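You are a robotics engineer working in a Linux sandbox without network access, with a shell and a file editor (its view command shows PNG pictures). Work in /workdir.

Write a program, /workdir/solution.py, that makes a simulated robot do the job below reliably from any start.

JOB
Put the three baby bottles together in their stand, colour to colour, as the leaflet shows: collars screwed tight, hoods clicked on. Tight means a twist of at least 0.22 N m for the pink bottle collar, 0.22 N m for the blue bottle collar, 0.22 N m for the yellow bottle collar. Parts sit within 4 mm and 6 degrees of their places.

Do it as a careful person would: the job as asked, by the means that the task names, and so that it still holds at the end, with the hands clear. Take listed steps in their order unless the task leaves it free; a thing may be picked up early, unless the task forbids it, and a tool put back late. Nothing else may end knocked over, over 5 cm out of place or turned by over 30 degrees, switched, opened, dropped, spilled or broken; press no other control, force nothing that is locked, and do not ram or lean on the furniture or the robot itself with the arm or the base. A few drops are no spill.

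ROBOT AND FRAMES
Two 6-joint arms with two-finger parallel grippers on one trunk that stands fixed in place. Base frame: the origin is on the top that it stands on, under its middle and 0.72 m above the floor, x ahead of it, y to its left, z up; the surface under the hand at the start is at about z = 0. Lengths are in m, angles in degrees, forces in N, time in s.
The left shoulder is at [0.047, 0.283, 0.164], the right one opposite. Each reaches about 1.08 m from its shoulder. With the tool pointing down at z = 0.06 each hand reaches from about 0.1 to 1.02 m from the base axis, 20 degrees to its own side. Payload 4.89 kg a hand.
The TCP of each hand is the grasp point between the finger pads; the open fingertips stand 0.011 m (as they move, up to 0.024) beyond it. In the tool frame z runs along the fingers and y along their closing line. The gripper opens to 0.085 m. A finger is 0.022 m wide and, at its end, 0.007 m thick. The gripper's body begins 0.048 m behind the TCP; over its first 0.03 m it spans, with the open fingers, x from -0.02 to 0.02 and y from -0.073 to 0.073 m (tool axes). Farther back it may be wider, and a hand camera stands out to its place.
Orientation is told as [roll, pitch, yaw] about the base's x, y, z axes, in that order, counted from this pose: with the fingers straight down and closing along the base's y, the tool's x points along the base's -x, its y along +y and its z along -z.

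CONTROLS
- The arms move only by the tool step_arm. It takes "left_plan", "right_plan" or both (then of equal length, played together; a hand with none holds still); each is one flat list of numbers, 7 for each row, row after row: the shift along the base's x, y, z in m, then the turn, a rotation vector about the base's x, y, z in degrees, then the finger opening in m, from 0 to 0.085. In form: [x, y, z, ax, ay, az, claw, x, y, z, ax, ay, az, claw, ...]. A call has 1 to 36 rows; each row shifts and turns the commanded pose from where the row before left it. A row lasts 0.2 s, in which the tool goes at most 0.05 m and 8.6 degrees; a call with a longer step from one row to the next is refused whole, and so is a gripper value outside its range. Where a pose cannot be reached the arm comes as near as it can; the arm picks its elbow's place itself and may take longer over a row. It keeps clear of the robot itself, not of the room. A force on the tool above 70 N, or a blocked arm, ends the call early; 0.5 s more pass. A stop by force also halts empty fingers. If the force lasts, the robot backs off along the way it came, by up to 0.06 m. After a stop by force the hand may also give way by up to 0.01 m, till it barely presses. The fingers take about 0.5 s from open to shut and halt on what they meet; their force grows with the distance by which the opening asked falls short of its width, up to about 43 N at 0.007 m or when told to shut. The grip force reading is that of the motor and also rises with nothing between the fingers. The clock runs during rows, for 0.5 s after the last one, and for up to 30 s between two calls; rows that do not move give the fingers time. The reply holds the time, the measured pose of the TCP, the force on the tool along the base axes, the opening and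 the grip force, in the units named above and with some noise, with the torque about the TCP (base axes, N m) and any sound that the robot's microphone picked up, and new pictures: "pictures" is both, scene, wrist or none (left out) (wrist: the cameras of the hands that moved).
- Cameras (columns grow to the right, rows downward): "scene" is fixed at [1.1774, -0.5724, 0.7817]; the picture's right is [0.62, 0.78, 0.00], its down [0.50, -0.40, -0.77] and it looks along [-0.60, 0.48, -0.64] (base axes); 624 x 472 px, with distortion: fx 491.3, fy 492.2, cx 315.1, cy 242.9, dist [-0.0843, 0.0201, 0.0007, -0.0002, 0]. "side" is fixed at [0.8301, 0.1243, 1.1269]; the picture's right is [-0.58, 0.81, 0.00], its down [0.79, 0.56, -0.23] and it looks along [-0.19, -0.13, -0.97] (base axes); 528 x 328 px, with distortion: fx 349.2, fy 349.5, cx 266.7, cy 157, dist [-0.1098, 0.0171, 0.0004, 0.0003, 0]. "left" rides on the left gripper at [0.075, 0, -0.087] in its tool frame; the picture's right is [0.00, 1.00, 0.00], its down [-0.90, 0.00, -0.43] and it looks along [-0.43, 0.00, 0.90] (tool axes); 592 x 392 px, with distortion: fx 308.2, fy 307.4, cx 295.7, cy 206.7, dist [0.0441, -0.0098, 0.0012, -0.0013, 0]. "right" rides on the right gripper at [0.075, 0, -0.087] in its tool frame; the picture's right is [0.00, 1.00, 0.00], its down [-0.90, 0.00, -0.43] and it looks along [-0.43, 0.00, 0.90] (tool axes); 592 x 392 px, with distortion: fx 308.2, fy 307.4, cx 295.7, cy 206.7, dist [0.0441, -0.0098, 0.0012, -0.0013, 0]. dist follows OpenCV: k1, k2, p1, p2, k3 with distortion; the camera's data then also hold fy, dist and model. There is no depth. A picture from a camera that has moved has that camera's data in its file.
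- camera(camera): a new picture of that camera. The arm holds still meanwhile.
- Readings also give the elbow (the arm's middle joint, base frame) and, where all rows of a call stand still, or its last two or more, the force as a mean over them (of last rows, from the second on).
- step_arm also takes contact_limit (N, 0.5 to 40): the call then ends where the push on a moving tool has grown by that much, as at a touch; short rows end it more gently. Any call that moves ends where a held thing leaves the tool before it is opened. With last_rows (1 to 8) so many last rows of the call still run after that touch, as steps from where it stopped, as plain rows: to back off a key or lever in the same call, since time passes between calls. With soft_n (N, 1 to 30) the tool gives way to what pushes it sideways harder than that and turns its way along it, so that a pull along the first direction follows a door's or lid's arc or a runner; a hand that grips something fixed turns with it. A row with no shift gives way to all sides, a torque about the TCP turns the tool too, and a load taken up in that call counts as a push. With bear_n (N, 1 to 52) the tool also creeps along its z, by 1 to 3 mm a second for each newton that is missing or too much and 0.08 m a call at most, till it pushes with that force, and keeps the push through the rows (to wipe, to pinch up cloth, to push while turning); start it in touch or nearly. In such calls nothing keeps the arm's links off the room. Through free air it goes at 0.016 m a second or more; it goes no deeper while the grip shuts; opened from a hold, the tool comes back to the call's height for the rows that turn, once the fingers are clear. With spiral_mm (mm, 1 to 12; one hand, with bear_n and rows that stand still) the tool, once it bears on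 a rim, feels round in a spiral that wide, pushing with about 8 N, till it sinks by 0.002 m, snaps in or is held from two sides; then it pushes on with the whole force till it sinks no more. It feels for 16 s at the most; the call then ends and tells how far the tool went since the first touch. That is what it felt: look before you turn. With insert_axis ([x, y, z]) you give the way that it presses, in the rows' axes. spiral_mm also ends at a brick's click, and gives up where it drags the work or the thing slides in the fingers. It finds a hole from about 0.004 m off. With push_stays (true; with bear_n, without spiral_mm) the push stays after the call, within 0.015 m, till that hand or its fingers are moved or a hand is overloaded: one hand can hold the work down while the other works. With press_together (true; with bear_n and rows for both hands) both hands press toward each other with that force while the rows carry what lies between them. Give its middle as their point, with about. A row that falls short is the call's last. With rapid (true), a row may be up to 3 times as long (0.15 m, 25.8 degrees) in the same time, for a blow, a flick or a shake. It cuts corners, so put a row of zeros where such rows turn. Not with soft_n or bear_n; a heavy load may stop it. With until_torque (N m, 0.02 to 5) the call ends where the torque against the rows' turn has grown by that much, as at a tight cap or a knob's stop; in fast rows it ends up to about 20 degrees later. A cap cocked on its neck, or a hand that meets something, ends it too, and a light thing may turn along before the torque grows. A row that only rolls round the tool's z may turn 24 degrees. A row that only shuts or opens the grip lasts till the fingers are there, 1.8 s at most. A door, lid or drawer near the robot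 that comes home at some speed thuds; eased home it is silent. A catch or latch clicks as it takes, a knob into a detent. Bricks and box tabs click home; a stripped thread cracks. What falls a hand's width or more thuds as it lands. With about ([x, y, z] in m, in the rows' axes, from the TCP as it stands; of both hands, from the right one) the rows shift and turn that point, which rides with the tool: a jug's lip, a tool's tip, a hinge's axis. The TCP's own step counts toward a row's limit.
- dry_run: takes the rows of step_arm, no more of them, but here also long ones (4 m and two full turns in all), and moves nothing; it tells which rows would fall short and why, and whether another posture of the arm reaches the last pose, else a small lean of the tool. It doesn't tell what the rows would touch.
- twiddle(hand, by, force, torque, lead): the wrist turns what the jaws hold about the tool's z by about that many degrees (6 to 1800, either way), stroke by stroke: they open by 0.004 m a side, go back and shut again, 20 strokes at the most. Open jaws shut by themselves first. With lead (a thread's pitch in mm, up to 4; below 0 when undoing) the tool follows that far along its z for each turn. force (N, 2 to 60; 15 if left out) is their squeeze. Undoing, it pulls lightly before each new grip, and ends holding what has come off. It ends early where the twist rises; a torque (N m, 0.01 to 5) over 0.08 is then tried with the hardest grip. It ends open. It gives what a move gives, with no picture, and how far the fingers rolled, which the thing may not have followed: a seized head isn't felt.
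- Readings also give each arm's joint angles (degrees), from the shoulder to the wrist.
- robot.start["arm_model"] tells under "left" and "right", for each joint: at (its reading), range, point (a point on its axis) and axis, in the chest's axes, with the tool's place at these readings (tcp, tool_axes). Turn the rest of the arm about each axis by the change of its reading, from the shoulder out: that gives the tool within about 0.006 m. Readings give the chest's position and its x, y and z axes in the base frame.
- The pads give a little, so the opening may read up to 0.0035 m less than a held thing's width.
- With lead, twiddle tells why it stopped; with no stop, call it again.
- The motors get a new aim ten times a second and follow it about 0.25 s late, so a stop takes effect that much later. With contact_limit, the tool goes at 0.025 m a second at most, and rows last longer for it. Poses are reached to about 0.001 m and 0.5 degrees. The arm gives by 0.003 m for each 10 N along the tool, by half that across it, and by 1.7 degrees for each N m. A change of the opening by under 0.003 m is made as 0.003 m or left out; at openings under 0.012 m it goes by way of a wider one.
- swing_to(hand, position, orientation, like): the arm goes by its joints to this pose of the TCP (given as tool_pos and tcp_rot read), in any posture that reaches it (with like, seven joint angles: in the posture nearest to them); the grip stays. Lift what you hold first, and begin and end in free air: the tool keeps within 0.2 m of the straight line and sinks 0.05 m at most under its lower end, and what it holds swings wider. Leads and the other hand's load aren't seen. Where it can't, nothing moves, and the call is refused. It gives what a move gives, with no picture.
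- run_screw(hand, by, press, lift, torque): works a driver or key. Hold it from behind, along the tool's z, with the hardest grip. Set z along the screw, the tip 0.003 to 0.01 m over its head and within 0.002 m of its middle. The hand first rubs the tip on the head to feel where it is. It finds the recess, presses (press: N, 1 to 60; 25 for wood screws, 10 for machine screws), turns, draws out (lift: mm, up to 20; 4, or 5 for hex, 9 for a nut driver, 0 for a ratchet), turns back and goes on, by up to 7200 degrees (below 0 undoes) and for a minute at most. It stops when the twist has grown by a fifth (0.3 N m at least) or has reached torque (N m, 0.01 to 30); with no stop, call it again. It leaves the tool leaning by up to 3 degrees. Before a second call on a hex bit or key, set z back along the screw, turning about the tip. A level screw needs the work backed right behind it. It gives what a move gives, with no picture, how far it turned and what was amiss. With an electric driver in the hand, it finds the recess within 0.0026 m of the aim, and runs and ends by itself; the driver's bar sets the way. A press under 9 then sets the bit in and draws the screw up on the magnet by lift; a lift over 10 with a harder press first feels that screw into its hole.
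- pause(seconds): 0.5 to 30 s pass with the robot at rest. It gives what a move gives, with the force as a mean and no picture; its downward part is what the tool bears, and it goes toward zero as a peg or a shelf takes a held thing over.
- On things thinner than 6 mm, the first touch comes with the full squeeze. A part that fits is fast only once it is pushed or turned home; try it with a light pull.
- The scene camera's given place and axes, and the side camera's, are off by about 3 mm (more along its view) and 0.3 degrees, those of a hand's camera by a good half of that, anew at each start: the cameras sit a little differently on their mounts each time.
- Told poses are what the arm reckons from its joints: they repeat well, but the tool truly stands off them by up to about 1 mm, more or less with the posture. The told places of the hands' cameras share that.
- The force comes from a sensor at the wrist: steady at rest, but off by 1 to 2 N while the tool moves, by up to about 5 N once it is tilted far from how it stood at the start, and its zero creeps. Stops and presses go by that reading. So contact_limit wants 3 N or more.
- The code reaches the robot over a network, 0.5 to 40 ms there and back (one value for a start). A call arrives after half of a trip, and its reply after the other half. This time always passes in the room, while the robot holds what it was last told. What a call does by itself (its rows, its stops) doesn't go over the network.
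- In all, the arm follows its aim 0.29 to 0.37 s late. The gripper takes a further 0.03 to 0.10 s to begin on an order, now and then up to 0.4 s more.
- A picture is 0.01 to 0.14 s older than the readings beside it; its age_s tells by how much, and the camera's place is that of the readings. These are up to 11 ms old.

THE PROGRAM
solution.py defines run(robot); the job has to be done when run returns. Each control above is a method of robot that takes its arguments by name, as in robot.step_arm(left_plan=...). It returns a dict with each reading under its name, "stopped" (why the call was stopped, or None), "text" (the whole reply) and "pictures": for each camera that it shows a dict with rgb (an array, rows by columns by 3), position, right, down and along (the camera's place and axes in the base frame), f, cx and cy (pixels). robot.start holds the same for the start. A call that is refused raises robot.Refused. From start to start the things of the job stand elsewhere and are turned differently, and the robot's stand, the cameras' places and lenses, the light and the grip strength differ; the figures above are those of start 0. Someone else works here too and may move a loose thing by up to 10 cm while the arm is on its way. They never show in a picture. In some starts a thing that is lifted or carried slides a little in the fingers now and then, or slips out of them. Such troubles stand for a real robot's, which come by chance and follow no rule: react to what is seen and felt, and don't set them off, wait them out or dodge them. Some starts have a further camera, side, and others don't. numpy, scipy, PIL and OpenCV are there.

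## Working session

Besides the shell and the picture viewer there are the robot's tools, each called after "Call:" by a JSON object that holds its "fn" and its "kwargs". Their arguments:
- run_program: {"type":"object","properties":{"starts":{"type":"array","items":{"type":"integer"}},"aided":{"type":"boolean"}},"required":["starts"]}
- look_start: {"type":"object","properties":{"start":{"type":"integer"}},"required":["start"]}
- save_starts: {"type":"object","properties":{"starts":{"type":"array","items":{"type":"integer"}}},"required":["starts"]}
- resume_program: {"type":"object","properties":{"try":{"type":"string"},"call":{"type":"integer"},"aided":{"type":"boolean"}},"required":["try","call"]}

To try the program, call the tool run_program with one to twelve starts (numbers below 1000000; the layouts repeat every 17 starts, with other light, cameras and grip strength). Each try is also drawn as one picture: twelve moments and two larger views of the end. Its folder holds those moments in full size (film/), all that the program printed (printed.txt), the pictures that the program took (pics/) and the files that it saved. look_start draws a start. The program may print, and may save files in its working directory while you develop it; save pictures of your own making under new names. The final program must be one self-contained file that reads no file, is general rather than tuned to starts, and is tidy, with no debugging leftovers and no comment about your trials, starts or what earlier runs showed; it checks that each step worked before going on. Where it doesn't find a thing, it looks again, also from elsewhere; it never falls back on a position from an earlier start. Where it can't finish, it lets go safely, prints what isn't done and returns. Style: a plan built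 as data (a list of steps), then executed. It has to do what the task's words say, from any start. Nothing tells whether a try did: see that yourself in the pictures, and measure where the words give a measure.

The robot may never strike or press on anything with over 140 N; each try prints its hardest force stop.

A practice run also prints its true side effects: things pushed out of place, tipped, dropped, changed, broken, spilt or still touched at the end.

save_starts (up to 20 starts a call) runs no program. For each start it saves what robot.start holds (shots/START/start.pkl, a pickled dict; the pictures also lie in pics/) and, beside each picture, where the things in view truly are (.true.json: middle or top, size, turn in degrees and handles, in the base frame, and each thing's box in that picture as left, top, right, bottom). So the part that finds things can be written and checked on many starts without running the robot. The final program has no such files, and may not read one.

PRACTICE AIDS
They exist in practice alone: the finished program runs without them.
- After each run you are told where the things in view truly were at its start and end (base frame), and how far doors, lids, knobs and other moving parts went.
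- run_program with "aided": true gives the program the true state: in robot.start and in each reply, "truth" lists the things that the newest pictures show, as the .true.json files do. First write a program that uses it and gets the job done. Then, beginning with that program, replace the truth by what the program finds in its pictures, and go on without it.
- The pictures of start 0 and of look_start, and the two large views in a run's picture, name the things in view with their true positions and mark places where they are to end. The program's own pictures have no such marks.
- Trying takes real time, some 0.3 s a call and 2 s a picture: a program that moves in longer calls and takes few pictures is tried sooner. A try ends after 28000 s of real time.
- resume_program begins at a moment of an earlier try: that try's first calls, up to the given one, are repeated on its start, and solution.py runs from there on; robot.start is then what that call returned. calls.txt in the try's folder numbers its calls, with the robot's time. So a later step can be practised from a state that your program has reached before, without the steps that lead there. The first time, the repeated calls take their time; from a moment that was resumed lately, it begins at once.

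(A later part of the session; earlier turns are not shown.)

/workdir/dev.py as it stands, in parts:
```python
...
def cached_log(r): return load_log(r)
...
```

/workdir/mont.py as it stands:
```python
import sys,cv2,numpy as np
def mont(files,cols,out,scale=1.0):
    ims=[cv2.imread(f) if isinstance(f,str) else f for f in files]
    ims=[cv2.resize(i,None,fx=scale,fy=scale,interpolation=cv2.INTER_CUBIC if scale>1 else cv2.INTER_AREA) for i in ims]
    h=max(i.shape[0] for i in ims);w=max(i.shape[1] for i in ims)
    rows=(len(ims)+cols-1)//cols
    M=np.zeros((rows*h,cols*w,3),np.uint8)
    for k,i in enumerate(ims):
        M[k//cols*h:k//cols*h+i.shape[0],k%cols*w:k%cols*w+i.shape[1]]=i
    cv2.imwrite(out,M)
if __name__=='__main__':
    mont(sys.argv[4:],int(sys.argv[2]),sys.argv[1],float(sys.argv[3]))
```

```bash
cd /workdir && ls runs | tail -14 && ls runs/033_start114/*.pkl | tr '\n' ' ' && cat mkres.py dev_state.py dev_resume.py mk.sh && cat > t50.py <<'E'
from dev import *
r='033_start114'
L=cached_log(r)
for i in range(521,575):
    n,kw,d=L[i]
    print(i,n,list(d['pictures']),np.round(d.get('left_tool_pos',[0]),3),np.round(d.get('right_tool_pos',[0]),3),(d.get('stopped') or '')[:60])
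E
python3 t50.py
```

```text
032_start34
032_start36
033_start102
033_start104
033_start105
033_start106
033_start107
033_start108
033_start109
033_start113
033_start114
033_start115
033_start117
033_start118
runs/033_start114/log.pkl runs/033_start114/state0038.pkl runs/033_start114/state0060.pkl runs/033_start114/state0081.pkl runs/033_start114/state0102.pkl runs/033_start114/state0123.pkl runs/033_start114/state0157.pkl runs/033_start114/state0179.pkl runs/033_start114/state0208.pkl runs/033_start114/state0237.pkl runs/033_start114/state0266.pkl runs/033_start114/state0299.pkl runs/033_start114/state0321.pkl runs/033_start114/state0342.pkl runs/033_start114/state0363.pkl runs/033_start114/state0399.pkl runs/033_start114/state0420.pkl runs/033_start114/state0441.pkl runs/033_start114/state0479.pkl runs/033_start114/state0500.pkl runs/033_start114/state0521.pkl runs/033_start114/state0552.pkl runs/033_start114/state0574.pkl runs/033_start114/state0595.pkl runs/033_start114/state0617.pkl runs/033_start114/state0653.pkl runs/033_start114/state0693.pkl runs/033_start114/state0729.pkl runs/033_start114/state0766.pkl runs/033_start114/state0802.pkl runs/033_start114/state0823.pkl runs/033_start114/state0830.pkl runs/033_start114/state0851.pkl """python3 mkres.py RUN CALL [last stage] : dev build that carries on from the job state saved at that call"""
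import sys,re,os
run,call=sys.argv[1],int(sys.argv[2]);last=int(sys.argv[3]) if len(sys.argv)>3 else 9
state=open(f'runs/{run}/state{call:04d}.pkl','rb').read()
done=set();cur=None
for l in open(f'runs/{run}/trace.txt'):
    m=re.match(r'\[(\d+)\] > (put|screw|tighten|press) ([a-z ]+) (pink|blue|yellow)$',l.strip())
    if m and not (m[2]=='put' and m[3]=='closed bottle'):
        if int(m[1])>=call: break
        cur=(m[2],m[3],m[4]);done.add(cur)
    if re.match(r'\[\d+\] !! (put|screw|tighten|press) ',l): done.discard(cur)
open('dev_resume.py','w').write(f'''
STATE={state!r}
DONE={done!r}
def _run0(robot):
    job=_undump(STATE,robot)
    job.arms[0].opening=job.arms[0].width
    job.arms[0].run([],still=1)
    done={{s for s in PLAN if (s.action.__name__,s.shape.name,s.colour) in DONE or s.stage>{last}}}
    execute(job,done);job.let_go()
    print([describe(s) for s in PLAN if s not in done])
''')
os.system('sh mk.sh dev_resume.py')

import pickle as _pk, io as _io
class _P(_pk.Pickler):
    def persistent_id(s,o):
        g=globals()
        if isinstance(o,Shape): return ('shape',o.name)
        if isinstance(o,type) and g.get(o.__name__) is o and o.__module__==__name__: return ('cls',o.__name__)
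        if o is s.robot: return ('robot',)
        if isinstance(o,np.ndarray) and o.size>100000: return ('none',)
class _U(_pk.Unpickler):
    def persistent_load(s,p):
        g=globals()
        if p[0]=='shape': return next(v for v in g.values() if isinstance(v,Shape) and v.name==p[1])
        return g[p[1]] if p[0]=='cls' else s.robot if p[0]=='robot' else None
def _dump(job):
    f=_io.BytesIO();p=_P(f);p.robot=job.robot;p.dump(job);return f.getvalue()
def _undump(b,robot):
    u=_U(_io.BytesIO(b));u.robot=robot;return u.load()

STATE=b'\x80\x04\x95Y\x92\x00\x00\x00\x00\x00\x00\x8c\x03cls\x94\x8c\x03Job\x94\x86\x94Q)\x81\x94}\x94(\x8c\x05robot\x94h\x05\x85\x94Q\x8c\x06things\x94]\x94(h\x00\x8c\x05Thing\x94\x86\x94Q)\x81\x94}\x94(\x8c\x05shape\x94h\r\x8c\x07leaflet\x94\x86\x94Q\x8c\x06colour\x94\x8c\x00\x94\x8c\x08position\x94\x8c\x16numpy._core.multiarray\x94\x8c\x0c_reconstruct\x94\x93\x94\x8c\x05numpy\x94\x8c\x07ndarray\x94\x93\x94K\x00\x85\x94C\x01b\x94\x87\x94R\x94(K\x01K\x03\x85\x94h\x16\x8c\x05dtype\x94\x93\x94\x8c\x02f8\x94\x89\x88\x87\x94R\x94(K\x03\x8c\x01<\x94NNNJ\xff\xff\xff\xffJ\xff\xff\xff\xffK\x00t\x94b\x89C\x18\x82GXp\xf7\x81\xd3?\r,\x97s\xa9\x92\x80\xbf`\xc8\x13\x0e\x07f~?\x94t\x94b\x8c\x04axes\x94h\x15h\x18K\x00\x85\x94h\x1a\x87\x94R\x94(K\x01K\x03K\x03\x86\x94h"\x89CHW!Dg4\x90\xb3?~M\n\xc2zn\xe0\xbf\xdd=\x07 \x9bY\xeb?\xcb\xc8\xff(\t\xe8\xef?\xba(\x1a\xbcb\xcd\xa4?\x03T@\xca\xd4\x92\xb0\xbfn\xb2\xa7\xe6\xbeHX\xbf\ta\xd48\xa7m\xeb?\xe0|\xf2\xfb\x9b{\xe0?\x94t\x94b\x8c\x07support\x94h\x13\x8c\x06scalar\x94\x93\x94h"C\x08\x04\x1e\x80\xea\xdaP\xe8?\x94\x86\x94R\x94ubh\x00h\t\x86\x94Q)\x81\x94}\x94(h\rh\r\x8c\x05stand\x94\x86\x94Qh\x10h\x11h\x12h\x15h\x18K\x00\x85\x94h\x1a\x87\x94R\x94(K\x01K\x03\x85\x94h"\x89C\x18S\x8bQo\x90<\xde?\x9cw\xe7\xb1\x0e\x83\x95\xbf\x00\x00\x00\x00\x00\x00\x00\x00\x94t\x94bh\'h\x15h\x18K\x00\x85\x94h\x1a\x87\x94R\x94(K\x01K\x03K\x03\x86\x94h"\x89CHFe(\xde[\x8bl?\xd9{\x8c\x8a\xef\xff\xef\xbf\xa7\x14\x91wT\xe4^\xbf\xb9}DV\xf1\xff\xef?O\xbe\xf5\xc2\xf8\x85l?TT\x85\xeb\xe3XV?\x87=\x00NO=V\xbf\xf2F\x85i5\xf8^\xbfr\x02JR\xfa\xff\xef?\x94t\x94bh.h0h"C\x08\xad\xf8\xdb{\x97\xd0\xe7?\x94\x86\x94R\x94ubh\x00h\t\x86\x94Q)\x81\x94}\x94(h\rh\r\x8c\x05board\x94\x86\x94Qh\x10h\x11h\x12h\x15h\x18K\x00\x85\x94h\x1a\x87\x94R\x94(K\x01K\x03\x85\x94h"\x89C\x18Z\xb7\xf2\x8f\xa0B\xe0?\xe8\x06\xfasv\xe9\xd0?\x00v\xbe\xdc\x9d\x8a\x15\xb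f\x94t\x94bh\'h\x15h\x18K\x00\x85\x94h\x1a\x87\x94R\x94(K\x01K\x03K\x03\x86\x94h"\x89CH\xd8\xbe\xf0q\xfd\xff\xef?X3f\xff\xefcV\xbf\xaf\x14\xe4 \x80\xb7H?\x9d\xe8h\xb64\\V?\xc4\xa4B\xcf\xf7\xff\xef?W\x13\x01c\xcf\xfac?\xd0F\x1bvo\xd3H\xbf\x9a\xdc\x95\x1e\xa5\xf8c\xbf\xecW\x82*\xf9\xff\xef?\x94t\x94bh.h0h"C\x08\x13S\x10@\xe3\xd3\xe5?\x94\x86\x94R\x94ubh\x00h\t\x86\x94Q)\x81\x94}\x94(h\rh\rhK\x86\x94Qh\x10h\x11h\x12h\x15h\x18K\x00\x85\x94h\x1a\x87\x94R\x94(K\x01K\x03\x85\x94h"\x89C\x18\x93\x8bJ\x19\xf6D\xe0?\xc5l\x13\xb3\x81\x98\xd3\xbf\xc0\xa4\x90\xfeV\x1f%\xbf\x94t\x94bh\'h\x15h\x18K\x00\x85\x94h\x1a\x87\x94R\x94(K\x01K\x03K\x03\x86\x94h"\x89CH%``\x1c\xfc\xff\xef?\xa3\xa6c\xde#:N?lB\x19\\\xcc\xb2[?\xb4)~\x878BN\xbf\x02\x12)\xc4\xfe\xff\xef?FV\xb2\x02\x0b\xa6B?\xc8v1\x99\x97\xb0[\xbf\x18k\x1f7!\xb3B\xbf\x8f\x87\xda\xa9\xfc\xff\xef?\x94t\x94bh.h0h"C\x08M\x03\x0cV\x1d\x8b\xe5?\x94\x86\x94R\x94ubh\x00h\t\x86\x94Q)\x81\x94}\x94(h\rh\r\x8c\x04post\x94\x86\x94Qh\x10h\x11h\x12h\x15h\x18K\x00\x85\x94h\x1a\x87\x94R\x94(K\x01K\x03\x85\x94h"\x89C\x18\xfc\xa9\xf1\xd2Mb\xe0?\xce"\xdb\xf9~j\xcc\xbf|\x14\xaeG\xe1z\x84?\x94t\x94bh\'h\x15h\x18K\x00\x85\x94h\x1a\x87\x94R\x94(K\x01K\x03K\x03\x86\x94h"\x89CH\x00\x00\x00\x00\x00\x00\xf0?\x00\x00\x00\x00\x00\x00\x00\x00\x00\x00\x00\x00\x00\x00\x00\x00\x00\x00\x00\x00\x00\x00\x00\x00\x00\x00\x00\x00\x00\x00\xf0?\x00\x00\x00\x00\x00\x00\x00\x00\x00\x00\x00\x00\x00\x00\x00\x00\x00\x00\x00\x00\x00\x00\x00\x00\x00\x00\x00\x00\x00\x00\xf0?\x94t\x94bh.h0h\x1f\x8c\x02f4\x94\x89\x88\x87\x94R\x94(K\x03h#NNNJ\xff\xff\xff\xffJ\xff\xff\xff\xffK\x00t\x94bC\x04\xe7\x8f\x91?\x94\x86\x94R\x94ubh\x00h\t\x86\x94Q)\x81\x94}\x94(h\rh\rhr\x86\x94Qh\x10h\x11h\x12h\x15h\x18K\x00\x85\x94h\x1a\x87\x94R\x94(K\x01K\x03\x85\x94h"\x89C\x18P\x8d\x97n\x12\x83\xe0?.\xdd$\x06\x81\x95\xd3\xbf|\x14\xaeG\xe1z\x84?\x94t\x94bh\'h\x15h\x18K\x00\x85\x94h\x1a\x87\x94R\x94(K\x01K\x03K\x03\x86\x94h"\x89CH\x00\x00\x00\x00\x00\x00\xf0?\x00\x00\x00\x00\x00\x00\x00\x00\x00\x00\x00\x00\x00\x00\x00\x00\x00\x00\x00\x00\x00\x00\x00\x00\x00\x00\x00\x00\x00\x00\xf0?\x00\x00\x00\x00\x00\x00\x00\x00\x00\x00\x00\x00\x00\x00\x00\x00\x00\x00\x00\x00\x00\x00\x00\x00\x00\x00\x00\x00\x00\x00\xf0?\x94t\x94bh.h0h\x82C\x04\xf6\xc4\x8b?\x94\x86\x94R\x94ubh\x00h\t\x86\x94Q)\x81\x94}\x94(h\rh\rhr\x86\x94Qh\x10h\x11h\x12h\x15h\x18K\x00\x85\x94h\x1a\x87\x94R\x94(K\x01K\x03\x85\x94h"\x89C\x18\xfc\xa9\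xf1\xd2Mb\xe0?Mb\x10X9\xb4\xd8\xbf|\x14\xaeG\xe1z\x84?\x94t\x94bh\'h\x15h\x18K\x00\x85\x94h\x1a\x87\x94R\x94(K\x01K\x03K\x03\x86\x94h"\x89CH\x00\x00\x00\x00\x00\x00\xf0?\x00\x00\x00\x00\x00\x00\x00\x00\x00\x00\x00\x00\x00\x00\x00\x00\x00\x00\x00\x00\x00\x00\x00\x00\x00\x00\x00\x00\x00\x00\xf0?\x00\x00\x00\x00\x00\x00\x00\x00\x00\x00\x00\x00\x00\x00\x00\x00\x00\x00\x00\x00\x00\x00\x00\x00\x00\x00\x00\x00\x00\x00\xf0?\x94t\x94bh.h0h\x82C\x04;\x0ew?\x94\x86\x94R\x94ubh\x00h\t\x86\x94Q)\x81\x94}\x94(h\rh\r\x8c\x06bottle\x94\x86\x94Qh\x10\x8c\x04pink\x94h\x12h\x15h\x18K\x00\x85\x94h\x1a\x87\x94R\x94(K\x01K\x03\x85\x94h"\x89C\x18\'l}\xdb\xe9\xd8\xdd?9ErG.\x83\xbb\xbf\xd7m\x7f\x95\x10\xd6t?\x94t\x94bh\'h\x15h\x18K\x00\x85\x94h\x1a\x87\x94R\x94(K\x01K\x03K\x03\x86\x94h"\x89CH/\x07\xfcd\xfe\xff\xef?~\xa70\xcf\x06\xa4P\xbf\xa9\x93J\x8b\x12)G\xbf1\'y\xae0\xa7P?j\xcf\xb8\xb8\xfd\xff\xef?\x1fC\x80\xbe\xd2}Q?\xac\x9b2S\xf8\x1fG?\xc1\xa0\x8c@\xd5\x80Q\xbf\x03$\xf2G\xfe\xff\xef?\x94t\x94bh.h0h"C\x08hF\xa8)\x94\xd2\xe7?\x94\x86\x94R\x94ubh\x00h\t\x86\x94Q)\x81\x94}\x94(h\rh\rh\xb0\x86\x94Qh\x10\x8c\x06yellow\x94h\x12h\x15h\x18K\x00\x85\x94h\x1a\x87\x94R\x94(K\x01K\x03\x85\x94h"\x89C\x18\xd1\x95\xc8\x08\xe7\xe1\xdd?\x13\x0bPI\x17m\xb0?0\xe5\xce8g:t?\x94t\x94bh\'h\x15h\x18K\x00\x85\x94h\x1a\x87\x94R\x94(K\x01K\x03K\x03\x86\x94h"\x89CH\xb0\xf2\x87\xb9\xfa\xff\xef?\'\x9dN\x19\xc4(a\xbfd\xfb\x04\xcb\xa3HJ\xbf\x82h\x80\xac\xe4)a?\x15\xec.\xed\xfa\xff\xef?\xa6\x90\xc2\xbb<\xf3E?\x0e\xf3cq\xda<J?\x1f\x9bS\x1dR\x01F\xbfK\xbd\xd6\xda\xfe\xff\xef?\x94t\x94bh.h0h"C\x08\xd2\xf8u\xbc\x94\xdc\xe6?\x94\x86\x94R\x94ubh\x00h\t\x86\x94Q)\x81\x94}\x94(h\rh\rh\xb0\x86\x94Qh\x10\x8c\x04blue\x94h\x12h\x15h\x18K\x00\x85\x94h\x1a\x87\x94R\x94(K\x01K\x03\x85\x94h"\x89C\x18x\xa2\xd5\x01\x9a\xdf\xdd?*\x08YW\xfc\x9d\x96\xbfm\x96I\xe1twt?\x94t\x94bh\'h\x15h\x18K\x00\x85\x94h\x1a\x87\x94R\x94(K\x01K\x03K\x03\x86\x94h"\x89CH0\xb5\xd5\x0c\xf6\xff\xef?\xe7\xb7!\x7f\xb2\xf4h\xbf\xa0C\xeaH\xa8\xed=\xbfZx\xc9\xf0\xae\xf3h?v\x9av\x1a\xf5\xff\xef?\x00\x9e\xce\x84\xb5KQ\xbf0\x90\x8e?\x92#>?\xf3Fs\x9a\xdaEQ?\x93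,\xe0\x9c\xfe\xff\xef?\x94t\x94bh.h0h"C\x08\xa4\'K\xdah\xc2\xe9?\x94\x86\x94R\x94ubh\x00h\t\x86\x94Q)\x81\x94}\x94(h\rh\r\x8c\x04vent\x94\x86\x94Qh\x10h\x11h\x12h\x15h\x18K\x00\x85\x94h\x1a\x87\x94R\x94(K\x01K\x03\x85\x94h"\x89C\x18\xb9\xd3P\xe9[\xe1\xdd?W\xedB\x15\xfcr\xbb\xbf\x82\xfd\xda\xb0\xc6\xf1\xa3?\x94t\x94bh\'h\x15h\x18K\x00\x85\x94h\x1a\x87\x94R\x94(K\x01K\x03K\x03\x86\x94h"\x89CH\x05\xa6h\x82\xee\xff\xef?C\xfb\xfds{\xb0p\xbf\xc8\xb7M\x03\x03U2\xbf\xad\x0e\xfd\x9eT\xb0p? \x93PP\xee\xff\xef?\xb1P\xe4\x91\xc0\xe6@\xbf\xdb\xe6\xff;;x2?\x11=l\xcf\'\xdd@?\xc1\xf0\x94\xa3\xff\xff\xef?\x94t\x94bh.h0h"C\x08z\xaa\xf3\x10\xa7l\xea?\x94\x86\x94R\x94ubh\x00h\t\x86\x94Q)\x81\x94}\x94(h\rh\r\x8c\x06collar\x94\x86\x94Qh\x10h\xdah\x12h\x15h\x18K\x00\x85\x94h\x1a\x87\x94R\x94(K\x01K\x03\x85\x94h"\x89C\x18\xb5U\xaf-\x1f\x1e\xe1?\x8e\xe4\xfcb0\xec\xd9?\x94\xae\x98\x12\x98\xcbr?\x94t\x94bh\'h\x15h\x18K\x00\x85\x94h\x1a\x87\x94R\x94(K\x01K\x03K\x03\x86\x94h"\x89CH#\xd2\x86\x0bB\xfe\xef?\xd2\rL\x10\xe9\xf8\x92\xbf%\xfe\x0f\x07\xf7\x8a\x82?\x0b\xbb\xac8\x18A\x90?\x04\xbf\xd3\x0b?\x18\xef?\xbbo\x1d\x00\x97)\xce?\x92K\xce\x88\xad\xf5\x8a\xbf\xd3\x0ei\r=#\xce\xbf\x8c\xd77x\xf6\x18\xef?\x94t\x94bh.h0h"C\x08\xaer\xa5\x95\xf5\xcc\xe8?\x94\x86\x94R\x94ubh\x00h\t\x86\x94Q)\x81\x94}\x94(h\rh\r\x8c\x04teat\x94\x86\x94Qh\x10h\x11h\x12h\x15h\x18K\x00\x85\x94h\x1a\x87\x94R\x94(K\x01K\x03\x85\x94h"\x89C\x18\x9f^6i\xaaq\xe2?-\xcf@7\xabv\xd6\xbf\x8c\x80\xa9>\xa4#\x89?\x94t\x94bh\'h\x15h\x18K\x00\x85\x94h\x1a\x87\x94R\x94(K\x01K\x03K\x03\x86\x94h"\x89CH\xd3\xfep&t\xfb\xef?\xe0\xd5\xd0\xa5\x018\x98\xbf(\xb5\xe6{6\x05\x98?#=\xe85\x0ey\x98?\xdd\xf2|\x858\xfd\xef?\x0bl~5\x0b5\x85\xbf\x92\xc2\xd0\xd2\xec\xc2\x97\xbfM\x97[Y\xf4W\x86?\x92\x9c\xf3xN\xfd\xef?\x94t\x94bh.h0h"C\x08\xbe\x0c\xee\xe2eo\xe8?\x94\x86\x94R\x94ubh\x00h\t\x86\x94Q)\x81\x94}\x94(h\rh\rj\x01\x01\x00\x00\x86\x94Qh\x10h\xb2h\x12h\x15h\x18K\x00\x85\x94h\x1a\x87\x94R\x94(K\x01K\x03\x85\x94h"\x89C\x18Wd\xdb<3\x02\xe4?\x96\xed\xcc\x82Xm\xd5?\x9d\xfdu\xdf\xc1\x97\x82?\x94t\x94bh\'h\x15h\x18K\x00\x85\x94h\x1a\x87\x94R\x94(K\x01K\x03K\x03\x86\x94h"\x89CHdn\xe4\xdf\xea\x91\xef?N\x1e\xbd5\xd0\xe8\xc4\xbf\x1a\xb0F\xc2\xa5/j?\x9a\xf3\xc2\xb4L\xe6\xc4?\x800\x16/\xdb\x90\xef?\x84\xf7\x96\xf8\xebv\x91?\xdcA\xd9y\xbcSx\xbf\x86o0\xbf\x05\xb2\x90\xbf\xc1\xaez@\xc4\xfe\xef?\x94t\x94bh.h0h"C\x08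;\xe0C\xd2\xed\x0c\xe8?\x94\x86\x94R\x94ubh\x00h\t\x86\x94Q)\x81\x94}\x94(h\rh\rh\xed\x86\x94Qh\x10h\x11h\x12h\x15h\x18K\x00\x85\x94h\x1a\x87\x94R\x94(K\x01K\x03\x85\x94h"\x89C\x18&w\xf0\xf3\x84\x8f\xda?{\xdb\x872\xa0E\xc6\xbf\xa2\r\xc0%\x86\xebq?\x94t\x94bh\'h\x15h\x18K\x00\x85\x94h\x1a\x87\x94R\x94(K\x01K\x03K\x03\x86\x94h"\x89CH\xce\xbb\x9b,\xa5]\xc6?>\xec\xc5\x1c\x9f4\xc6\xbf\x1a\xf2\xe0\xe1\xc9\x03\xef?U;P\xf9J\x1e\xca?\x00q\xe7p\x0c\x05\xef?\xcb\xeb\xe8\xc0\x18\x80\xc1?\xcc\x8cG\xbc\xdd\xd2\xee\xbf\x1f2\xd3V\x9eA\xc6?\xd0\x83\xdc\xff06\xca?\x94t\x94bh.h0h"C\x08\xe9\xe5)\x94\x0e\xe1\xe7?\x94\x86\x94R\x94ubh\x00h\t\x86\x94Q)\x81\x94}\x94(h\rh\rj\x01\x01\x00\x00\x86\x94Qh\x10h\xc6h\x12h\x15h\x18K\x00\x85\x94h\x1a\x87\x94R\x94(K\x01K\x03\x85\x94h"\x89C\x18\x83)cj\xca\xf0\xd8?\xcc\x9fv\xa9\x81\xf9\xc9?.\xf4\x03{\xdd\x9a\x84?\x94t\x94bh\'h\x15h\x18K\x00\x85\x94h\x1a\x87\x94R\x94(K\x01K\x03K\x03\x86\x94h"\x89CH\xf0\xc7n\x92\xe3\xbb\xef?\x18\x04U\xe7\xcc,\xc0\xbf\xee\xbb\x00\x87.\xe4\x98?\xb7h\xeez^%\xc0?\x89\xd4\x86\xd0\x18\xbe\xef?`S\x18\xbai\xd1\x85?\xe25\xc6D\xd3\x11\x9a\xbf\xce\x8b\xc3\x17\xca\xb6~\xbf;\xa1\xebH\x1d\xfd\xef?\x94t\x94bh.h0h"C\x08+\x0c\xec\xdd\xc7+\xe6?\x94\x86\x94R\x94ubh\x00h\t\x86\x94Q)\x81\x94}\x94(h\rh\rj\x15\x01\x00\x00\x86\x94Qh\x10h\x11h\x12h\x15h\x18K\x00\x85\x94h\x1a\x87\x94R\x94(K\x01K\x03\x85\x94h"\x89C\x18L~\x8aN\x9b\x90\xe0?\xc9\x9dI7i\xea\xdb\xbf\xc0z\xa5\x86\xae\xbfz?\x94t\x94bh\'h\x15h\x18K\x00\x85\x94h\x1a\x87\x94R\x94(K\x01K\x03K\x03\x86\x94h"\x89CH\xbc\xe2~\x80\r\xba\xef?\xa0\xbb\x0bf\xa5\xaf\xc0?t//\xae\xfa;j?\xcb\xcdV0\xf5\xd6\xbe\xbf\r[s\xb8+\x9a\xed?\x06l\xe8\xf7G\r\xd7\xbf5\xbe\xcc\x81\xa3\x8e\xa9\xbft?\'\x87\x92\xd4\xd6?Q\xd5\xad\x02\x1d\xda\xed?\x94t\x94bh.h0h"C\x08\xa8\xbc\xcc\x0bd;\xe6?\x94\x86\x94R\x94ubh\x00h\t\x86\x94Q)\x81\x94}\x94(h\rh\r\x8c\x04hood\x94\x86\x94Qh\x10h\xdah\x12h\x15h\x18K\x00\x85\x94h\x1a\x87\x94R\x94(K\x01K\x03\x85\x94h"\x89C\x18\xe7+W\xcez\xf1\xdd?\xf9\xea\xa6\xd7F<\xcf?\xf8m\x9b\x12\xc7H\x82?\x94t\x94bh\'h\x15h\x18K\x00\x85\x94h\x1a\x87\x94R\x94(K\x01K\x03K\x03\x86\x94h"\x89CH\xfa(\xa1\x1c\xd0y\xef?\xd5\x94\x07\xb7D\x11\xc7\xbf\xf76\xc5_x\xa9o?\x19\x06h\x81D\t\xc7?\xa3\xc5\xa6\x84\x14u\xef?\xe5(c\xe7\xd2\x05\xa2?X\x12T\x84\xea\xc5\x84\xbf4Q\xc2\xa3\x13_\xa1\xbfV\x1cO\xa5\xdc\xfa\xef?\x94t\x94bh.h0h"C\x08\xbd\x06\x99\xc1\x82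)\xe4?\x94\x86\x94R\x94ubh\x00h\t\x86\x94Q)\x81\x94}\x94(h\rh\rju\x01\x00\x00\x86\x94Qh\x10h\xc6h\x12h\x15h\x18K\x00\x85\x94h\x1a\x87\x94R\x94(K\x01K\x03\x85\x94h"\x89C\x18b\x8f\xfe4\x9a#\xd9?\x0f\x19\x95LN\xdd\xd2?Z\xa8\xb4m\x07-\x82?\x94t\x94bh\'h\x15h\x18K\x00\x85\x94h\x1a\x87\x94R\x94(K\x01K\x03K\x03\x86\x94h"\x89CH\x00/\xf1\xd8\xaf\xa7\xef?)\x0f \x16\x80f\xc2?\xb9\xff\x8fS\xa9\x97\x9c?*\xc22\xae\xa5Z\xc2\xbf\x08F\x17{w\xaa\xef?lA\x90G\xc9\xd2\x8d\xbf,\xff\xab\x8d\xffo\x9e\xbf\t\xfe;\x00TM\x85?\x19\x9bI\xdb\xef\xfb\xef?\x94t\x94bh.h0h"C\x08\xbd\xa5\xa8b5\x1a\xe3?\x94\x86\x94R\x94ubh\x00h\t\x86\x94Q)\x81\x94}\x94(h\rh\rju\x01\x00\x00\x86\x94Qh\x10h\xb2h\x12h\x15h\x18K\x00\x85\x94h\x1a\x87\x94R\x94(K\x01K\x03\x85\x94h"\x89C\x18\x01\xa0\xe9\xbb\xb6J\xe0?\xb4\xaf\xff\xd8\xf0.\xc4?\x92\xfc\xa8S\xd7h\x81?\x94t\x94bh\'h\x15h\x18K\x00\x85\x94h\x1a\x87\x9< truncated 107870 characters >"\x89C(\xdc\xd7\x81sF\x94\xa6?n\xa3\x01\xbc\x05\x12\x84\xbfa2U0*\xa9S?\x94\xf6\x06_\x98LU\xbf\x00\x00\x00\x00\x00\x00\x00\x00\x94t\x94bj/\x03\x00\x00j1\x03\x00\x00Qj2\x03\x00\x00j1\x03\x00\x00Qj3\x03\x00\x00]\x94h\x00j5\x03\x00\x00\x86\x94Q)\x81\x94}\x94(j9\x03\x00\x00h\x15h\x18K\x00\x85\x94h\x1a\x87\x94R\x94(K\x01K\x03\x85\x94h"\x89C\x18gY\xab:q\xea\xcc?hF@\x19\xcci^\xbf\x91m\x0c\xde\xf0/\xc1?\x94t\x94bh\'h*j@\x03\x00\x00h\x15h\x18K\x00\x85\x94h\x1a\x87\x94R\x94(K\x01K\x03\x85\x94h"\x89C\x18\x89A`\xe5\xd0"\xcb?\x89A`\xe5\xd0"\xc3?y\xe9&1\x08\xacl?\x94t\x94bubah\x12h\x15h\x18K\x00\x85\x94h\x1a\x87\x94R\x94(K\x01K\x03\x85\x94h"\x89C\x18\xbd\x1fT"*\x7f\xe6?\x8aI\x90\xc9\xa1\x98\xd5\xbf\xba\xd0\xd6\xb9a5\xd7?\x94t\x94bh\'h\x15h\x18K\x00\x85\x94h\x1a\x87\x94R\x94(K\x01K\x03K\x03\x86\x94h"\x89CH-\xdf\xefy\xf7\xd1\xe6?D\xb9\x84\xcf<N\xe3\xbf\x85\xca\xc8H\xa4\xd9\xd6\xbf\xea\xb8\r[\xc2n\xe6\xbf\t\xd9V\xae\x80\xba\xe3\xbf\x0cv\xd3R\xa6\xf0\xd6\xbfU\xb8\xdaL\xc5\xb6o\xbf\x17\x7f\xb4\xafW0\xe0?2\xbd\x00$G\x9a\xeb\xbf\x94t\x94bubaG?\xd9\x99\x99\x99\x99\x99\x9ah0h"C\x08\xb8\x1e\x85\xebQ\xb8\xde\xbf\x94\x86\x94R\x94G?\x94z\xe1G\xae\x14{\x87\x94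]\x94h\x00j\x08\x03\x00\x00\x86\x94Q)\x81\x94}\x94(j0\x02\x00\x00j3\x02\x00\x00j\x0c\x03\x00\x00h\x15h\x18K\x00\x85\x94h\x1a\x87\x94R\x94(K\x01K\x03\x85\x94h"\x89C\x18\x03x\x0b$(~\xe0?\x80\xb7@\x82\xe2\xc7\xdc\xbf$\x97\xff\x90~\xfb\xd6?\x94t\x94bj\x13\x03\x00\x00h\x15h\x18K\x00\x85\x94h\x1a\x87\x94R\x94(K\x01K\x03K\x03\x86\x94h"\x89CH;D\x92D\x90S\xd0?\xb8o?\xd6\x13\x9e\xea\xbf\xe8\xa2pY"\x8d\xdf\xbf\xbc\t\x000\xdf\xf0\xee\xbf\xa3E^\x85-\xc6\xcb\xbf\x00\xec\xd0n).\xc1\xbf\xc0\xfe\x03\x82U$s?\xaf\x1f\x17\x9feY\xe0?\xdb\xf6+\x93\x01\x82\xeb\xbf\x94t\x94bj\x1a\x03\x00\x00h\x15h\x18K\x00\x85\x94h\x1a\x87\x94R\x94(K\x01K\x02\x85\x94h"\x89C\x1033333Cs@fffff6s@\x94t\x94bj!\x03\x00\x00h\x15h\x18K\x00\x85\x94h\x1a\x87\x94R\x94(K\x01K\x02\x85\x94h"\x89C\x1033333{r@fffff\xd6i@\x94t\x94bj(\x03\x00\x00h\x15h\x18K\x00\x85\x94h\x1a\x87\x94R\x94(K\x01K\x05\x85\x94h"\x89C(\xdc\xd7\x81sF\x94\xa6?n\xa3\x01\xbc\x05\x12\x84\xbfa2U0*\xa9S?\x94\xf6\x06_\x98LU\xbf\x00\x00\x00\x00\x00\x00\x00\x00\x94t\x94bj/\x03\x00\x00j1\x03\x00\x00Qj2\x03\x00\x00j1\x03\x00\x00Qj3\x03\x00\x00]\x94h\x00j5\x03\x00\x00\x86\x94Q)\x81\x94}\x94(j9\x03\x00\x00h\x15h\x18K\x00\x85\x94h\x1a\x87\x94R\x94(K\x01K\x03\x85\x94h"\x89C\x18gY\xab:q\xea\xcc?hF@\x19\xcci^\xbf\x91m\x0c\xde\xf0/\xc1?\x94t\x94bh\'h*j@\x03\x00\x00h\x15h\x18K\x00\x85\x94h\x1a\x87\x94R\x94(K\x01K\x03\x85\x94h"\x89C\x18\x89A`\xe5\xd0"\xcb?\x89A`\xe5\xd0"\xc3?y\xe9&1\x08\xacl?\x94t\x94bubah\x12h\x15h\x18K\x00\x85\x94h\x1a\x87\x94R\x94(K\x01K\x03\x85\x94h"\x89C\x18C\x88\xa7\x07\xe3x\xe0?\x10"\xa1\xa3\xe4\xc3\xdc\xbf\x8fQ\xbb\x86\x03%\xd7?\x94t\x94bh\'h\x15h\x18K\x00\x85\x94h\x1a\x87\x94R\x94(K\x01K\x03K\x03\x86\x94h"\x89CH^A\xa1\xeb\xd1_\xd0?\xf3\xe8|\x15\'\x99\xea\xbf\n\x10\xc0\x94c\x97\xdf\xbf\xedU\x19\x95Q\xef\xee\xbf\x13|/\x7f2\xfd\xcb\xbf\xbd\xfa\x86\xd5d\x01\xc1\xbf\xf1\x1c\x85\xd0\xfdjd?D\x7fZ\x0e\x8c[\xe0?\xb6%\xd0`\xcd\x80\xeb\xbf\x94t\x94bubaG?\xd8Q\xeb\x85\x1e\xb8Rh0h"C\x08\x9a\x99\x99\x99\x99\x99\xc9\xbf\x94\x86\x94R\x94G?\x94z\xe1G\xae\x14{\x87\x94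]\x94h\x00j\x08\x03\x00\x00\x86\x94Q)\x81\x94}\x94(j0\x02\x00\x00j3\x02\x00\x00j\x0c\x03\x00\x00h\x15h\x18K\x00\x85\x94h\x1a\x87\x94R\x94(K\x01K\x03\x85\x94h"\x89C\x18tF\x94\xf6\x06_\xd8?xz\xa5,C\x1c\xd3\xbfd]\xdcF\x03x\xd7?\x94t\x94bj\x13\x03\x00\x00h\x15h\x18K\x00\x85\x94h\x1a\x87\x94R\x94(K\x01K\x03K\x03\x86\x94h"\x89CH\x1dne8\xe4\xff\xef?\x9e\x94\xae\x06\x8c1[?@\xebj\xa0\xd0\xf4s\xbf\xea\x80\xb8\x88\x12\xbb`?\xa7\xd9\x03\x99\xfd\xe5\xef\xbfn$\x11vy`\xb4?Hrb\x9c\x10Zs\xbf\xc6m\xb8\xb6\x0ea\xb4\xbf\x0f2\xdd\x03\xe9\xe5\xef\xbf\x94t\x94bj\x1a\x03\x00\x00h\x15h\x18K\x00\x85\x94h\x1a\x87\x94R\x94(K\x01K\x02\x85\x94h"\x89C\x1033333Cs@fffff6s@\x94t\x94bj!\x03\x00\x00h\x15h\x18K\x00\x85\x94h\x1a\x87\x94R\x94(K\x01K\x02\x85\x94h"\x89C\x1033333{r@fffff\xd6i@\x94t\x94bj(\x03\x00\x00h\x15h\x18K\x00\x85\x94h\x1a\x87\x94R\x94(K\x01K\x05\x85\x94h"\x89C(\xdc\xd7\x81sF\x94\xa6?n\xa3\x01\xbc\x05\x12\x84\xbfa2U0*\xa9S?\x94\xf6\x06_\x98LU\xbf\x00\x00\x00\x00\x00\x00\x00\x00\x94t\x94bj/\x03\x00\x00j1\x03\x00\x00Qj2\x03\x00\x00j1\x03\x00\x00Qj3\x03\x00\x00]\x94h\x00j5\x03\x00\x00\x86\x94Q)\x81\x94}\x94(j9\x03\x00\x00h\x15h\x18K\x00\x85\x94h\x1a\x87\x94R\x94(K\x01K\x03\x85\x94h"\x89C\x18gY\xab:q\xea\xcc?hF@\x19\xcci^\xbf\x91m\x0c\xde\xf0/\xc1?\x94t\x94bh\'h*j@\x03\x00\x00h\x15h\x18K\x00\x85\x94h\x1a\x87\x94R\x94(K\x01K\x03\x85\x94h"\x89C\x18\x89A`\xe5\xd0"\xcb?\x89A`\xe5\xd0"\xc3?y\xe9&1\x08\xacl?\x94t\x94bubah\x12h\x15h\x18K\x00\x85\x94h\x1a\x87\x94R\x94(K\x01K\x03\x85\x94h"\x89C\x18\x88\xadf]\xdfX\xd8?R\xed\x15@\xc4;\xd3\xbf\xa1\x16\xb0-\xa8\x94\xd7?\x94t\x94bh\'h\x15h\x18K\x00\x85\x94h\x1a\x87\x94R\x94(K\x01K\x03K\x03\x86\x94h"\x89CH\n52K\xc9\xff\xef?{\xa8\x91|\xa4,l?\x04\xd5J\x1f"\x04z\xbfkQ\xeb**\x1bp?\x8d\xca\xd9\x19$\xe6\xef\xbf\x88c\x17h\xb8L\xb4?\xe8p.\xea$\xd1x\xbf\x82\xb2\xc8\xb88N\xb4\xbf\x18B\xbb\xed\t\xe6\xef\xbf\x94t\x94bubaG?\xc4z\xe1G\xae\x14{h0h"C\x08333333\xc3\xbf\x94\x86\x94R\x94G?\x94z\xe1G\xae\x14{\x87\x94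]\x94G?\xe3\xd7\n=p\xa3\xd7h0h"C\x08333333\xc3?\x94\x86\x94R\x94G?\x94z\xe1G\xae\x14{\x87\x94]\x94h\x00j\x08\x03\x00\x00\x86\x94Q)\x81\x94}\x94(j0\x02\x00\x00j\xa3\x02\x00\x00j\x0c\x03\x00\x00h\x15h\x18K\x00\x85\x94h\x1a\x87\x94R\x94(K\x01K\x03\x85\x94h"\x89C\x185^\xbaI\x0c\x02\xe3?\x15\x1d\xc9\xe5?\xa4\xcf?\x85\xebQ\xb8\x1e\x85\xd7?\x94t\x94bj\x13\x03\x00\x00h\x15h\x18K\x00\x85\x94h\x1a\x87\x94R\x94(K\x01K\x03K\x03\x86\x94h"\x89CH\x98`G\xfb \xec\xee\xbfm\x9f[\x9e@j\xd0\xbfd[7}\xdfL\x95?[\xe7~\x84\xf2w\xd0\xbf\xaag\x033\xa4\xd6\xee?9\xe9\xa8\xdag8\xb2\xbf(s\x12t\x9cX]\xbf\xeb\x06\xce\x03\x1d\xfa\xb2\xbf\xfa\xafV\xa9r\xe9\xef\xbf\x94t\x94bj\x1a\x03\x00\x00h\x15h\x18K\x00\x85\x94h\x1a\x87\x94R\x94(K\x01K\x02\x85\x94h"\x89C\x1033333Cs@fffff6s@\x94t\x94bj!\x03\x00\x00h\x15h\x18K\x00\x85\x94h\x1a\x87\x94R\x94(K\x01K\x02\x85\x94h"\x89C\x1033333{r@fffff\xd6i@\x94t\x94bj(\x03\x00\x00h\x15h\x18K\x00\x85\x94h\x1a\x87\x94R\x94(K\x01K\x05\x85\x94h"\x89C(\xdc\xd7\x81sF\x94\xa6?n\xa3\x01\xbc\x05\x12\x84\xbfa2U0*\xa9S?\x94\xf6\x06_\x98LU\xbf\x00\x00\x00\x00\x00\x00\x00\x00\x94t\x94bj/\x03\x00\x00j1\x03\x00\x00Qj2\x03\x00\x00j1\x03\x00\x00Qj3\x03\x00\x00]\x94h\x00j5\x03\x00\x00\x86\x94Q)\x81\x94}\x94(j9\x03\x00\x00h\x15h\x18K\x00\x85\x94h\x1a\x87\x94R\x94(K\x01K\x03\x85\x94h"\x89C\x18gY\xab:q\xea\xcc?hF@\x19\xcci^\xbf\x91m\x0c\xde\xf0/\xc1?\x94t\x94bh\'h*j@\x03\x00\x00h\x15h\x18K\x00\x85\x94h\x1a\x87\x94R\x94(K\x01K\x03\x85\x94h"\x89C\x18\x89A`\xe5\xd0"\xcb?\x89A`\xe5\xd0"\xc3?y\xe9&1\x08\xacl?\x94t\x94bubah\x12h\x15h\x18K\x00\x85\x94h\x1a\x87\x94R\x94(K\x01K\x03\x85\x94h"\x89C\x18\xf1t\xe2\x98\xf1\xfc\xe2?7\xdftr#\xba\xcf?\x85\x9d`\x05\xd8s\xd7?\x94t\x94bh\'h\x15h\x18K\x00\x85\x94h\x1a\x87\x94R\x94(K\x01K\x03K\x03\x86\x94h"\x89CHk\xdev\xbfv\xeb\xee\xbf\xb9\xbb\xe6\xa7\xbcp\xd0\xbf8S\xbd\xc1\xd1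 \x94?\xdb\xaa\xf8\x1d\xfc|\xd0\xbf\xa7Qd\xe8\x7f\xd7\xee?\xa0\x80yX{\x8f\xb1\xbf6\xae{T\xad\xb1U\xbf\x19\x8bKS\x9bC\xb2\xbfW\x8f\xed\x1d\x1e\xeb\xef\xbf\x94t\x94bubaG?\xe3\xd7\n=p\xa3\xd7h0h"C\x08\xe1z\x14\xaeG\xe1\xda?\x94\x86\x94R\x94G?\x94z\xe1G\xae\x14{\x87\x94]\x94h\x00j\x08\x03\x00\x00\x86\x94Q)\x81\x94}\x94(j0\x02\x00\x00j\xa3\x02\x00\x00j\x0c\x03\x00\x00h\x15h\x18K\x00\x85\x94h\x1a\x87\x94R\x94(K\x01K\x03\x85\x94h"\x89C\x18_\x07\xce\x19Q\xda\xe3?(\x0f\x0b\xb5\xa6y\xd3?U\xc1\xa8\xa4N@\xd7?\x94t\x94bj\x13\x03\x00\x00h\x15h\x18K\x00\x85\x94h\x1a\x87\x94R\x94(K\x01K\x03K\x03\x86\x94h"\x89CH\x82\'y\x80\xf5\xff\xef\xbf4\x04\xa8D\'\xcbc\xbf\x96y%hl\xbc`\xbf\xe6\xbf\x85\xca\xe0\x83i\xbf\xaec\n\xa1\x9d\xb1\xeb?\x14\xd7\x8b\xa1U\x08\xe0?\x00\x97\xeb\xf1\x92DB?l\x0f:\xb7]\x08\xe0?`\xe6tS\xa4\xb1\xeb\xbf\x94t\x94bj\x1a\x03\x00\x00h\x15h\x18K\x00\x85\x94h\x1a\x87\x94R\x94(K\x01K\x02\x85\x94h"\x89C\x1033333Cs@fffff6s@\x94t\x94bj!\x03\x00\x00h\x15h\x18K\x00\x85\x94h\x1a\x87\x94R\x94(K\x01K\x02\x85\x94h"\x89C\x1033333{r@fffff\xd6i@\x94t\x94bj(\x03\x00\x00h\x15h\x18K\x00\x85\x94h\x1a\x87\x94R\x94(K\x01K\x05\x85\x94h"\x89C(\xdc\xd7\x81sF\x94\xa6?n\xa3\x01\xbc\x05\x12\x84\xbfa2U0*\xa9S?\x94\xf6\x06_\x98LU\xbf\x00\x00\x00\x00\x00\x00\x00\x00\x94t\x94bj/\x03\x00\x00j1\x03\x00\x00Qj2\x03\x00\x00j1\x03\x00\x00Qj3\x03\x00\x00]\x94h\x00j5\x03\x00\x00\x86\x94Q)\x81\x94}\x94(j9\x03\x00\x00h\x15h\x18K\x00\x85\x94h\x1a\x87\x94R\x94(K\x01K\x03\x85\x94h"\x89C\x18gY\xab:q\xea\xcc?hF@\x19\xcci^\xbf\x91m\x0c\xde\xf0/\xc1?\x94t\x94bh\'h*j@\x03\x00\x00h\x15h\x18K\x00\x85\x94h\x1a\x87\x94R\x94(K\x01K\x03\x85\x94h"\x89C\x18\x89A`\xe5\xd0"\xcb?\x89A`\xe5\xd0"\xc3?y\xe9&1\x08\xacl?\x94t\x94bubah\x12h\x15h\x18K\x00\x85\x94h\x1a\x87\x94R\x94(K\x01K\x03\x85\x94h"\x89C\x18\x0e{\xa38\xbe\xd6\xe3?\x08\xea\xaf8D\x8e\xd3?\xe6\x9bW$\x7f9\xd7?\x94t\x94bh\'h\x15h\x18K\x00\x85\x94h\x1a\x87\x94R\x94(K\x01K\x03K\x03\x86\x94h"\x89CH\x1a\xae~}\xf1\xff\xef\xbfy\xdd\x10\x1b<\x9ef\xbf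)?\x00D\xf2kd\xbf^\x9f\xfc\xf1\xe2\xd2m\xbfW\xa3?\xac\x1d\xa6\xeb?\xc3!)\x1e\x1b\x1c\xe0?i_\xb4\x93n\x08I?,\xc4\x92\xd8&\x1c\xe0?\x91^E7&\xa6\xeb\xbf\x94t\x94bubaG?\xd9\x99\x99\x99\x99\x99\x9ah0h"C\x08\xb8\x1e\x85\xebQ\xb8\xde?\x94\x86\x94R\x94G?\x94z\xe1G\xae\x14{\x87\x94]\x94h\x00j\x08\x03\x00\x00\x86\x94Q)\x81\x94}\x94(j0\x02\x00\x00j\xa3\x02\x00\x00j\x0c\x03\x00\x00h\x15h\x18K\x00\x85\x94h\x1a\x87\x94R\x94(K\x01K\x03\x85\x94h"\x89C\x18-\xb2\x9d\xef\xa7\xc6\xdf?\xec/\xbb\'\x0f\x0b\xdd?d]\xdcF\x03x\xd7?\x94t\x94bj\x13\x03\x00\x00h\x15h\x18K\x00\x85\x94h\x1a\x87\x94R\x94(K\x01K\x03K\x03\x86\x94h"\x89CH\xeel\xc3\xc7\xcbh\xd0?/nl;\xb1\xd5\xee?V\x04\xdb\x8b\x8co\xb3\xbf!\xb3\x11\x9d\xfc\xed\xee?\xe6~\xd6]#d\xd0\xbf $U\x94\xb5\xe6\x8b?\x98\x1b\xd7\xe9\x89\xdfy\xbf\xc0\x93B\xfe\n\xae\xb3\xbfq\xcc^\x1b\x98\xe7\xef\xbf\x94t\x94bj\x1a\x03\x00\x00h\x15h\x18K\x00\x85\x94h\x1a\x87\x94R\x94(K\x01K\x02\x85\x94h"\x89C\x1033333Cs@fffff6s@\x94t\x94bj!\x03\x00\x00h\x15h\x18K\x00\x85\x94h\x1a\x87\x94R\x94(K\x01K\x02\x85\x94h"\x89C\x1033333{r@fffff\xd6i@\x94t\x94bj(\x03\x00\x00h\x15h\x18K\x00\x85\x94h\x1a\x87\x94R\x94(K\x01K\x05\x85\x94h"\x89C(\xdc\xd7\x81sF\x94\xa6?n\xa3\x01\xbc\x05\x12\x84\xbfa2U0*\xa9S?\x94\xf6\x06_\x98LU\xbf\x00\x00\x00\x00\x00\x00\x00\x00\x94t\x94bj/\x03\x00\x00j1\x03\x00\x00Qj2\x03\x00\x00j1\x03\x00\x00Qj3\x03\x00\x00]\x94h\x00j5\x03\x00\x00\x86\x94Q)\x81\x94}\x94(j9\x03\x00\x00h\x15h\x18K\x00\x85\x94h\x1a\x87\x94R\x94(K\x01K\x03\x85\x94h"\x89C\x18gY\xab:q\xea\xcc?hF@\x19\xcci^\xbf\x91m\x0c\xde\xf0/\xc1?\x94t\x94bh\'h*j@\x03\x00\x00h\x15h\x18K\x00\x85\x94h\x1a\x87\x94R\x94(K\x01K\x03\x85\x94h"\x89C\x18\x89A`\xe5\xd0"\xcb?\x89A`\xe5\xd0"\xc3?y\xe9&1\x08\xacl?\x94t\x94bubah\x12h\x15h\x18K\x00\x85\x94h\x1a\x87\x94R\x94(K\x01K\x03\x85\x94h"\x89C\x18W\x8c\xf2\x93(\xd5\xdf?\xc1\xd0\xe2Xl\x0e\xdd?\x1b?\xc0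)\xabf\xd7?\x94t\x94bh\'h\x15h\x18K\x00\x85\x94h\x1a\x87\x94R\x94(K\x01K\x03K\x03\x86\x94h"\x89CH\xff\xf4+\xd0\xcac\xd0?\xdd\xf5\x12^"\xd8\xee?\xf6UQ\x95\xb9\xb7\xb2\xbfc\x0c\xac\x94\xac\xee\xee?N\xc2n\xbb1_\xd0\xbfb\xb7\x88\x95CP\x8b?\x15\xe0\xa9\x90\xe5\xf4w\xbf\xa1\xfaAV\xae\xf7\xb2\xbf\xa5=\x93\xd9W\xe9\xef\xbf\x94t\x94bubaG?\xc4z\xe1G\xae\x14{h0h"C\x08333333\xc3?\x94\x86\x94R\x94G?\x94z\xe1G\xae\x14{\x87\x94]\x94u\x8c\x05taken\x94h\x00h\t\x86\x94Q)\x81\x94}\x94(h\rh\rh\xed\x86\x94Qh\x10h\x11h\x12h\x15h\x18K\x00\x85\x94h\x1a\x87\x94R\x94(K\x01K\x03\x85\x94h"\x89C\x18\xad\x8e7R\xda\x05\xe2?L\xc4\x85VwQ\xca\xbf\xa4\xd5C1\x87C\x8c?\x94t\x94bh\'h\x15h\x18K\x00\x85\x94h\x1a\x87\x94R\x94(K\x01K\x03K\x03\x86\x94h"\x89CH\x11[\x063aq\xe3?\x8c\x87\x7fQ\xad\x9a\xd4\xbf&\x83od\x06<\xe7\xbf\x9cVJ\x0b\xfb\xaf\xde\xbf\x13\xe1\xf1E3\x90\xe2?-\xb6(f\x1a\x12\xe5\xbf\xea\xb9\xec\xce\x0bC\xe4?CAk\xdem\xf1\xe7?\xb2dl >[\xc9?\x94t\x94bh.h0h"C\x08\x83J\xc1\xe0=\xf2\xe8?\x94\x86\x94R\x94ubub.'
DONE={('put', 'bottle', 'pink'), ('put', 'vent', 'blue'), ('put', 'bottle', 'yellow'), ('put', 'bottle', 'blue'), ('put', 'vent', 'pink')}
def _run0(robot):
    job=_undump(STATE,robot)
    job.arms[0].opening=job.arms[0].width
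    job.arms[0].run([],still=1)
    done={s for s in PLAN if (s.action.__name__,s.shape.name,s.colour) in DONE or s.stage>1}
    execute(job,done);job.let_go()
    print([describe(s) for s in PLAN if s not in done])
python3 build.py dev_state.py dev_trace.py "$@" dev_log.py && python3 -c "import solution"
521 camera ['left'] [0] [0] 
522 step_arm [] [0.469 0.066 0.177] [ 0.322 -0.33   0.455] 
523 camera ['left'] [0] [0] 
524 step_arm [] [0.468 0.067 0.158] [ 0.322 -0.33   0.455] 
525 step_arm [] [0.468 0.067 0.116] [ 0.322 -0.33   0.455] 
526 step_arm [] [0.468 0.067 0.116] [ 0.322 -0.33   0.455] 
527 step_arm [] [0.468 0.067 0.177] [ 0.322 -0.33   0.455] 
528 step_arm [] [0.485 0.041 0.218] [ 0.322 -0.33   0.455] stopped in row 4 (left hand): the held thing left the tool; 
529 step_arm [] [0.484 0.041 0.218] [ 0.322 -0.33   0.455] 
530 step_arm [] [0.484 0.041 0.218] [ 0.322 -0.33   0.455] 
531 step_arm [] [0.485 0.041 0.218] [ 0.322 -0.33   0.455] 
532 step_arm [] [0.484 0.041 0.278] [ 0.322 -0.33   0.455] 
533 step_arm [] [0.333 0.474 0.455] [ 0.322 -0.33   0.455] 
534 step_arm [] [0.333 0.474 0.455] [ 0.503 -0.066  0.197] 
535 camera ['right'] [0] [0] 
536 step_arm [] [0.333 0.474 0.455] [0.369 0.066 0.228] 
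537 camera ['right'] [0] [0] 
538 step_arm [] [0.333 0.474 0.455] [0.468 0.164 0.227] 
539 camera ['right'] [0] [0] 
540 step_arm [] [0.333 0.473 0.455] [ 0.671 -0.063  0.263] 
541 camera ['right'] [0] [0] 
542 step_arm [] [0.333 0.473 0.455] [ 0.707 -0.37   0.263] 
543 camera ['right'] [0] [0] 
544 step_arm [] [0.333 0.473 0.455] [ 0.497 -0.454  0.263] 
545 camera ['right'] [0] [0] 
546 step_arm [] [0.333 0.474 0.455] [ 0.323 -0.33   0.456] 
547 step_arm [] [0.531 0.304 0.215] [ 0.323 -0.33   0.456] 
548 camera ['left'] [0] [0] 
549 step_arm [] [0.621 0.386 0.28 ] [ 0.323 -0.33   0.456] 
550 camera ['left'] [0] [0] 
551 step_arm [] [0.496 0.454 0.262] [ 0.323 -0.33   0.456] 
552 camera ['left'] [0] [0] 
553 step_arm [] [0.333 0.473 0.456] [ 0.323 -0.33   0.456] 
554 step_arm [] [0.333 0.473 0.456] [ 0.542 -0.048  0.154] 
555 camera ['right'] [0] [0] 
556 step_arm [] [0.333 0.473 0.456] [ 0.575 -0.015  0.153] 
557 camera ['right'] [0] [0] 
558 step_arm [] [0.333 0.473 0.456] [ 0.561 -0.018  0.086] 
559 camera ['right'] [0] [0] 
560 step_arm [] [0.333 0.473 0.456] [ 0.556 -0.016  0.067] 
561 step_arm [] [0.333 0.473 0.456] [ 0.545 -0.016  0.028] 
562 step_arm [] [0.333 0.473 0.456] [ 0.545 -0.016  0.028] 
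563 step_arm [] [0.333 0.473 0.456] [ 0.545 -0.016  0.088] 
564 step_arm [] [0.333 0.473 0.456] [ 0.466 -0.106  0.189] 
565 camera ['right'] [0] [0] 
566 step_arm [] [ 0.494 -0.007  0.24 ] [ 0.466 -0.106  0.189] 
567 camera ['left'] [0] [0] 
568 step_arm [] [ 0.494 -0.007  0.24 ] [ 0.464 -0.107  0.176] 
569 step_arm [] [ 0.494 -0.007  0.24 ] [ 0.464 -0.106  0.126] 
570 step_arm [] [ 0.494 -0.007  0.24 ] [ 0.464 -0.106  0.126] 
571 step_arm [] [ 0.494 -0.007  0.239] [ 0.45  -0.112  0.184] 
572 camera ['right'] [0] [0] 
573 camera ['left'] [0] [0] 
574 step_arm [] [0.332 0.474 0.456] [ 0.45  -0.112  0.184] 
```

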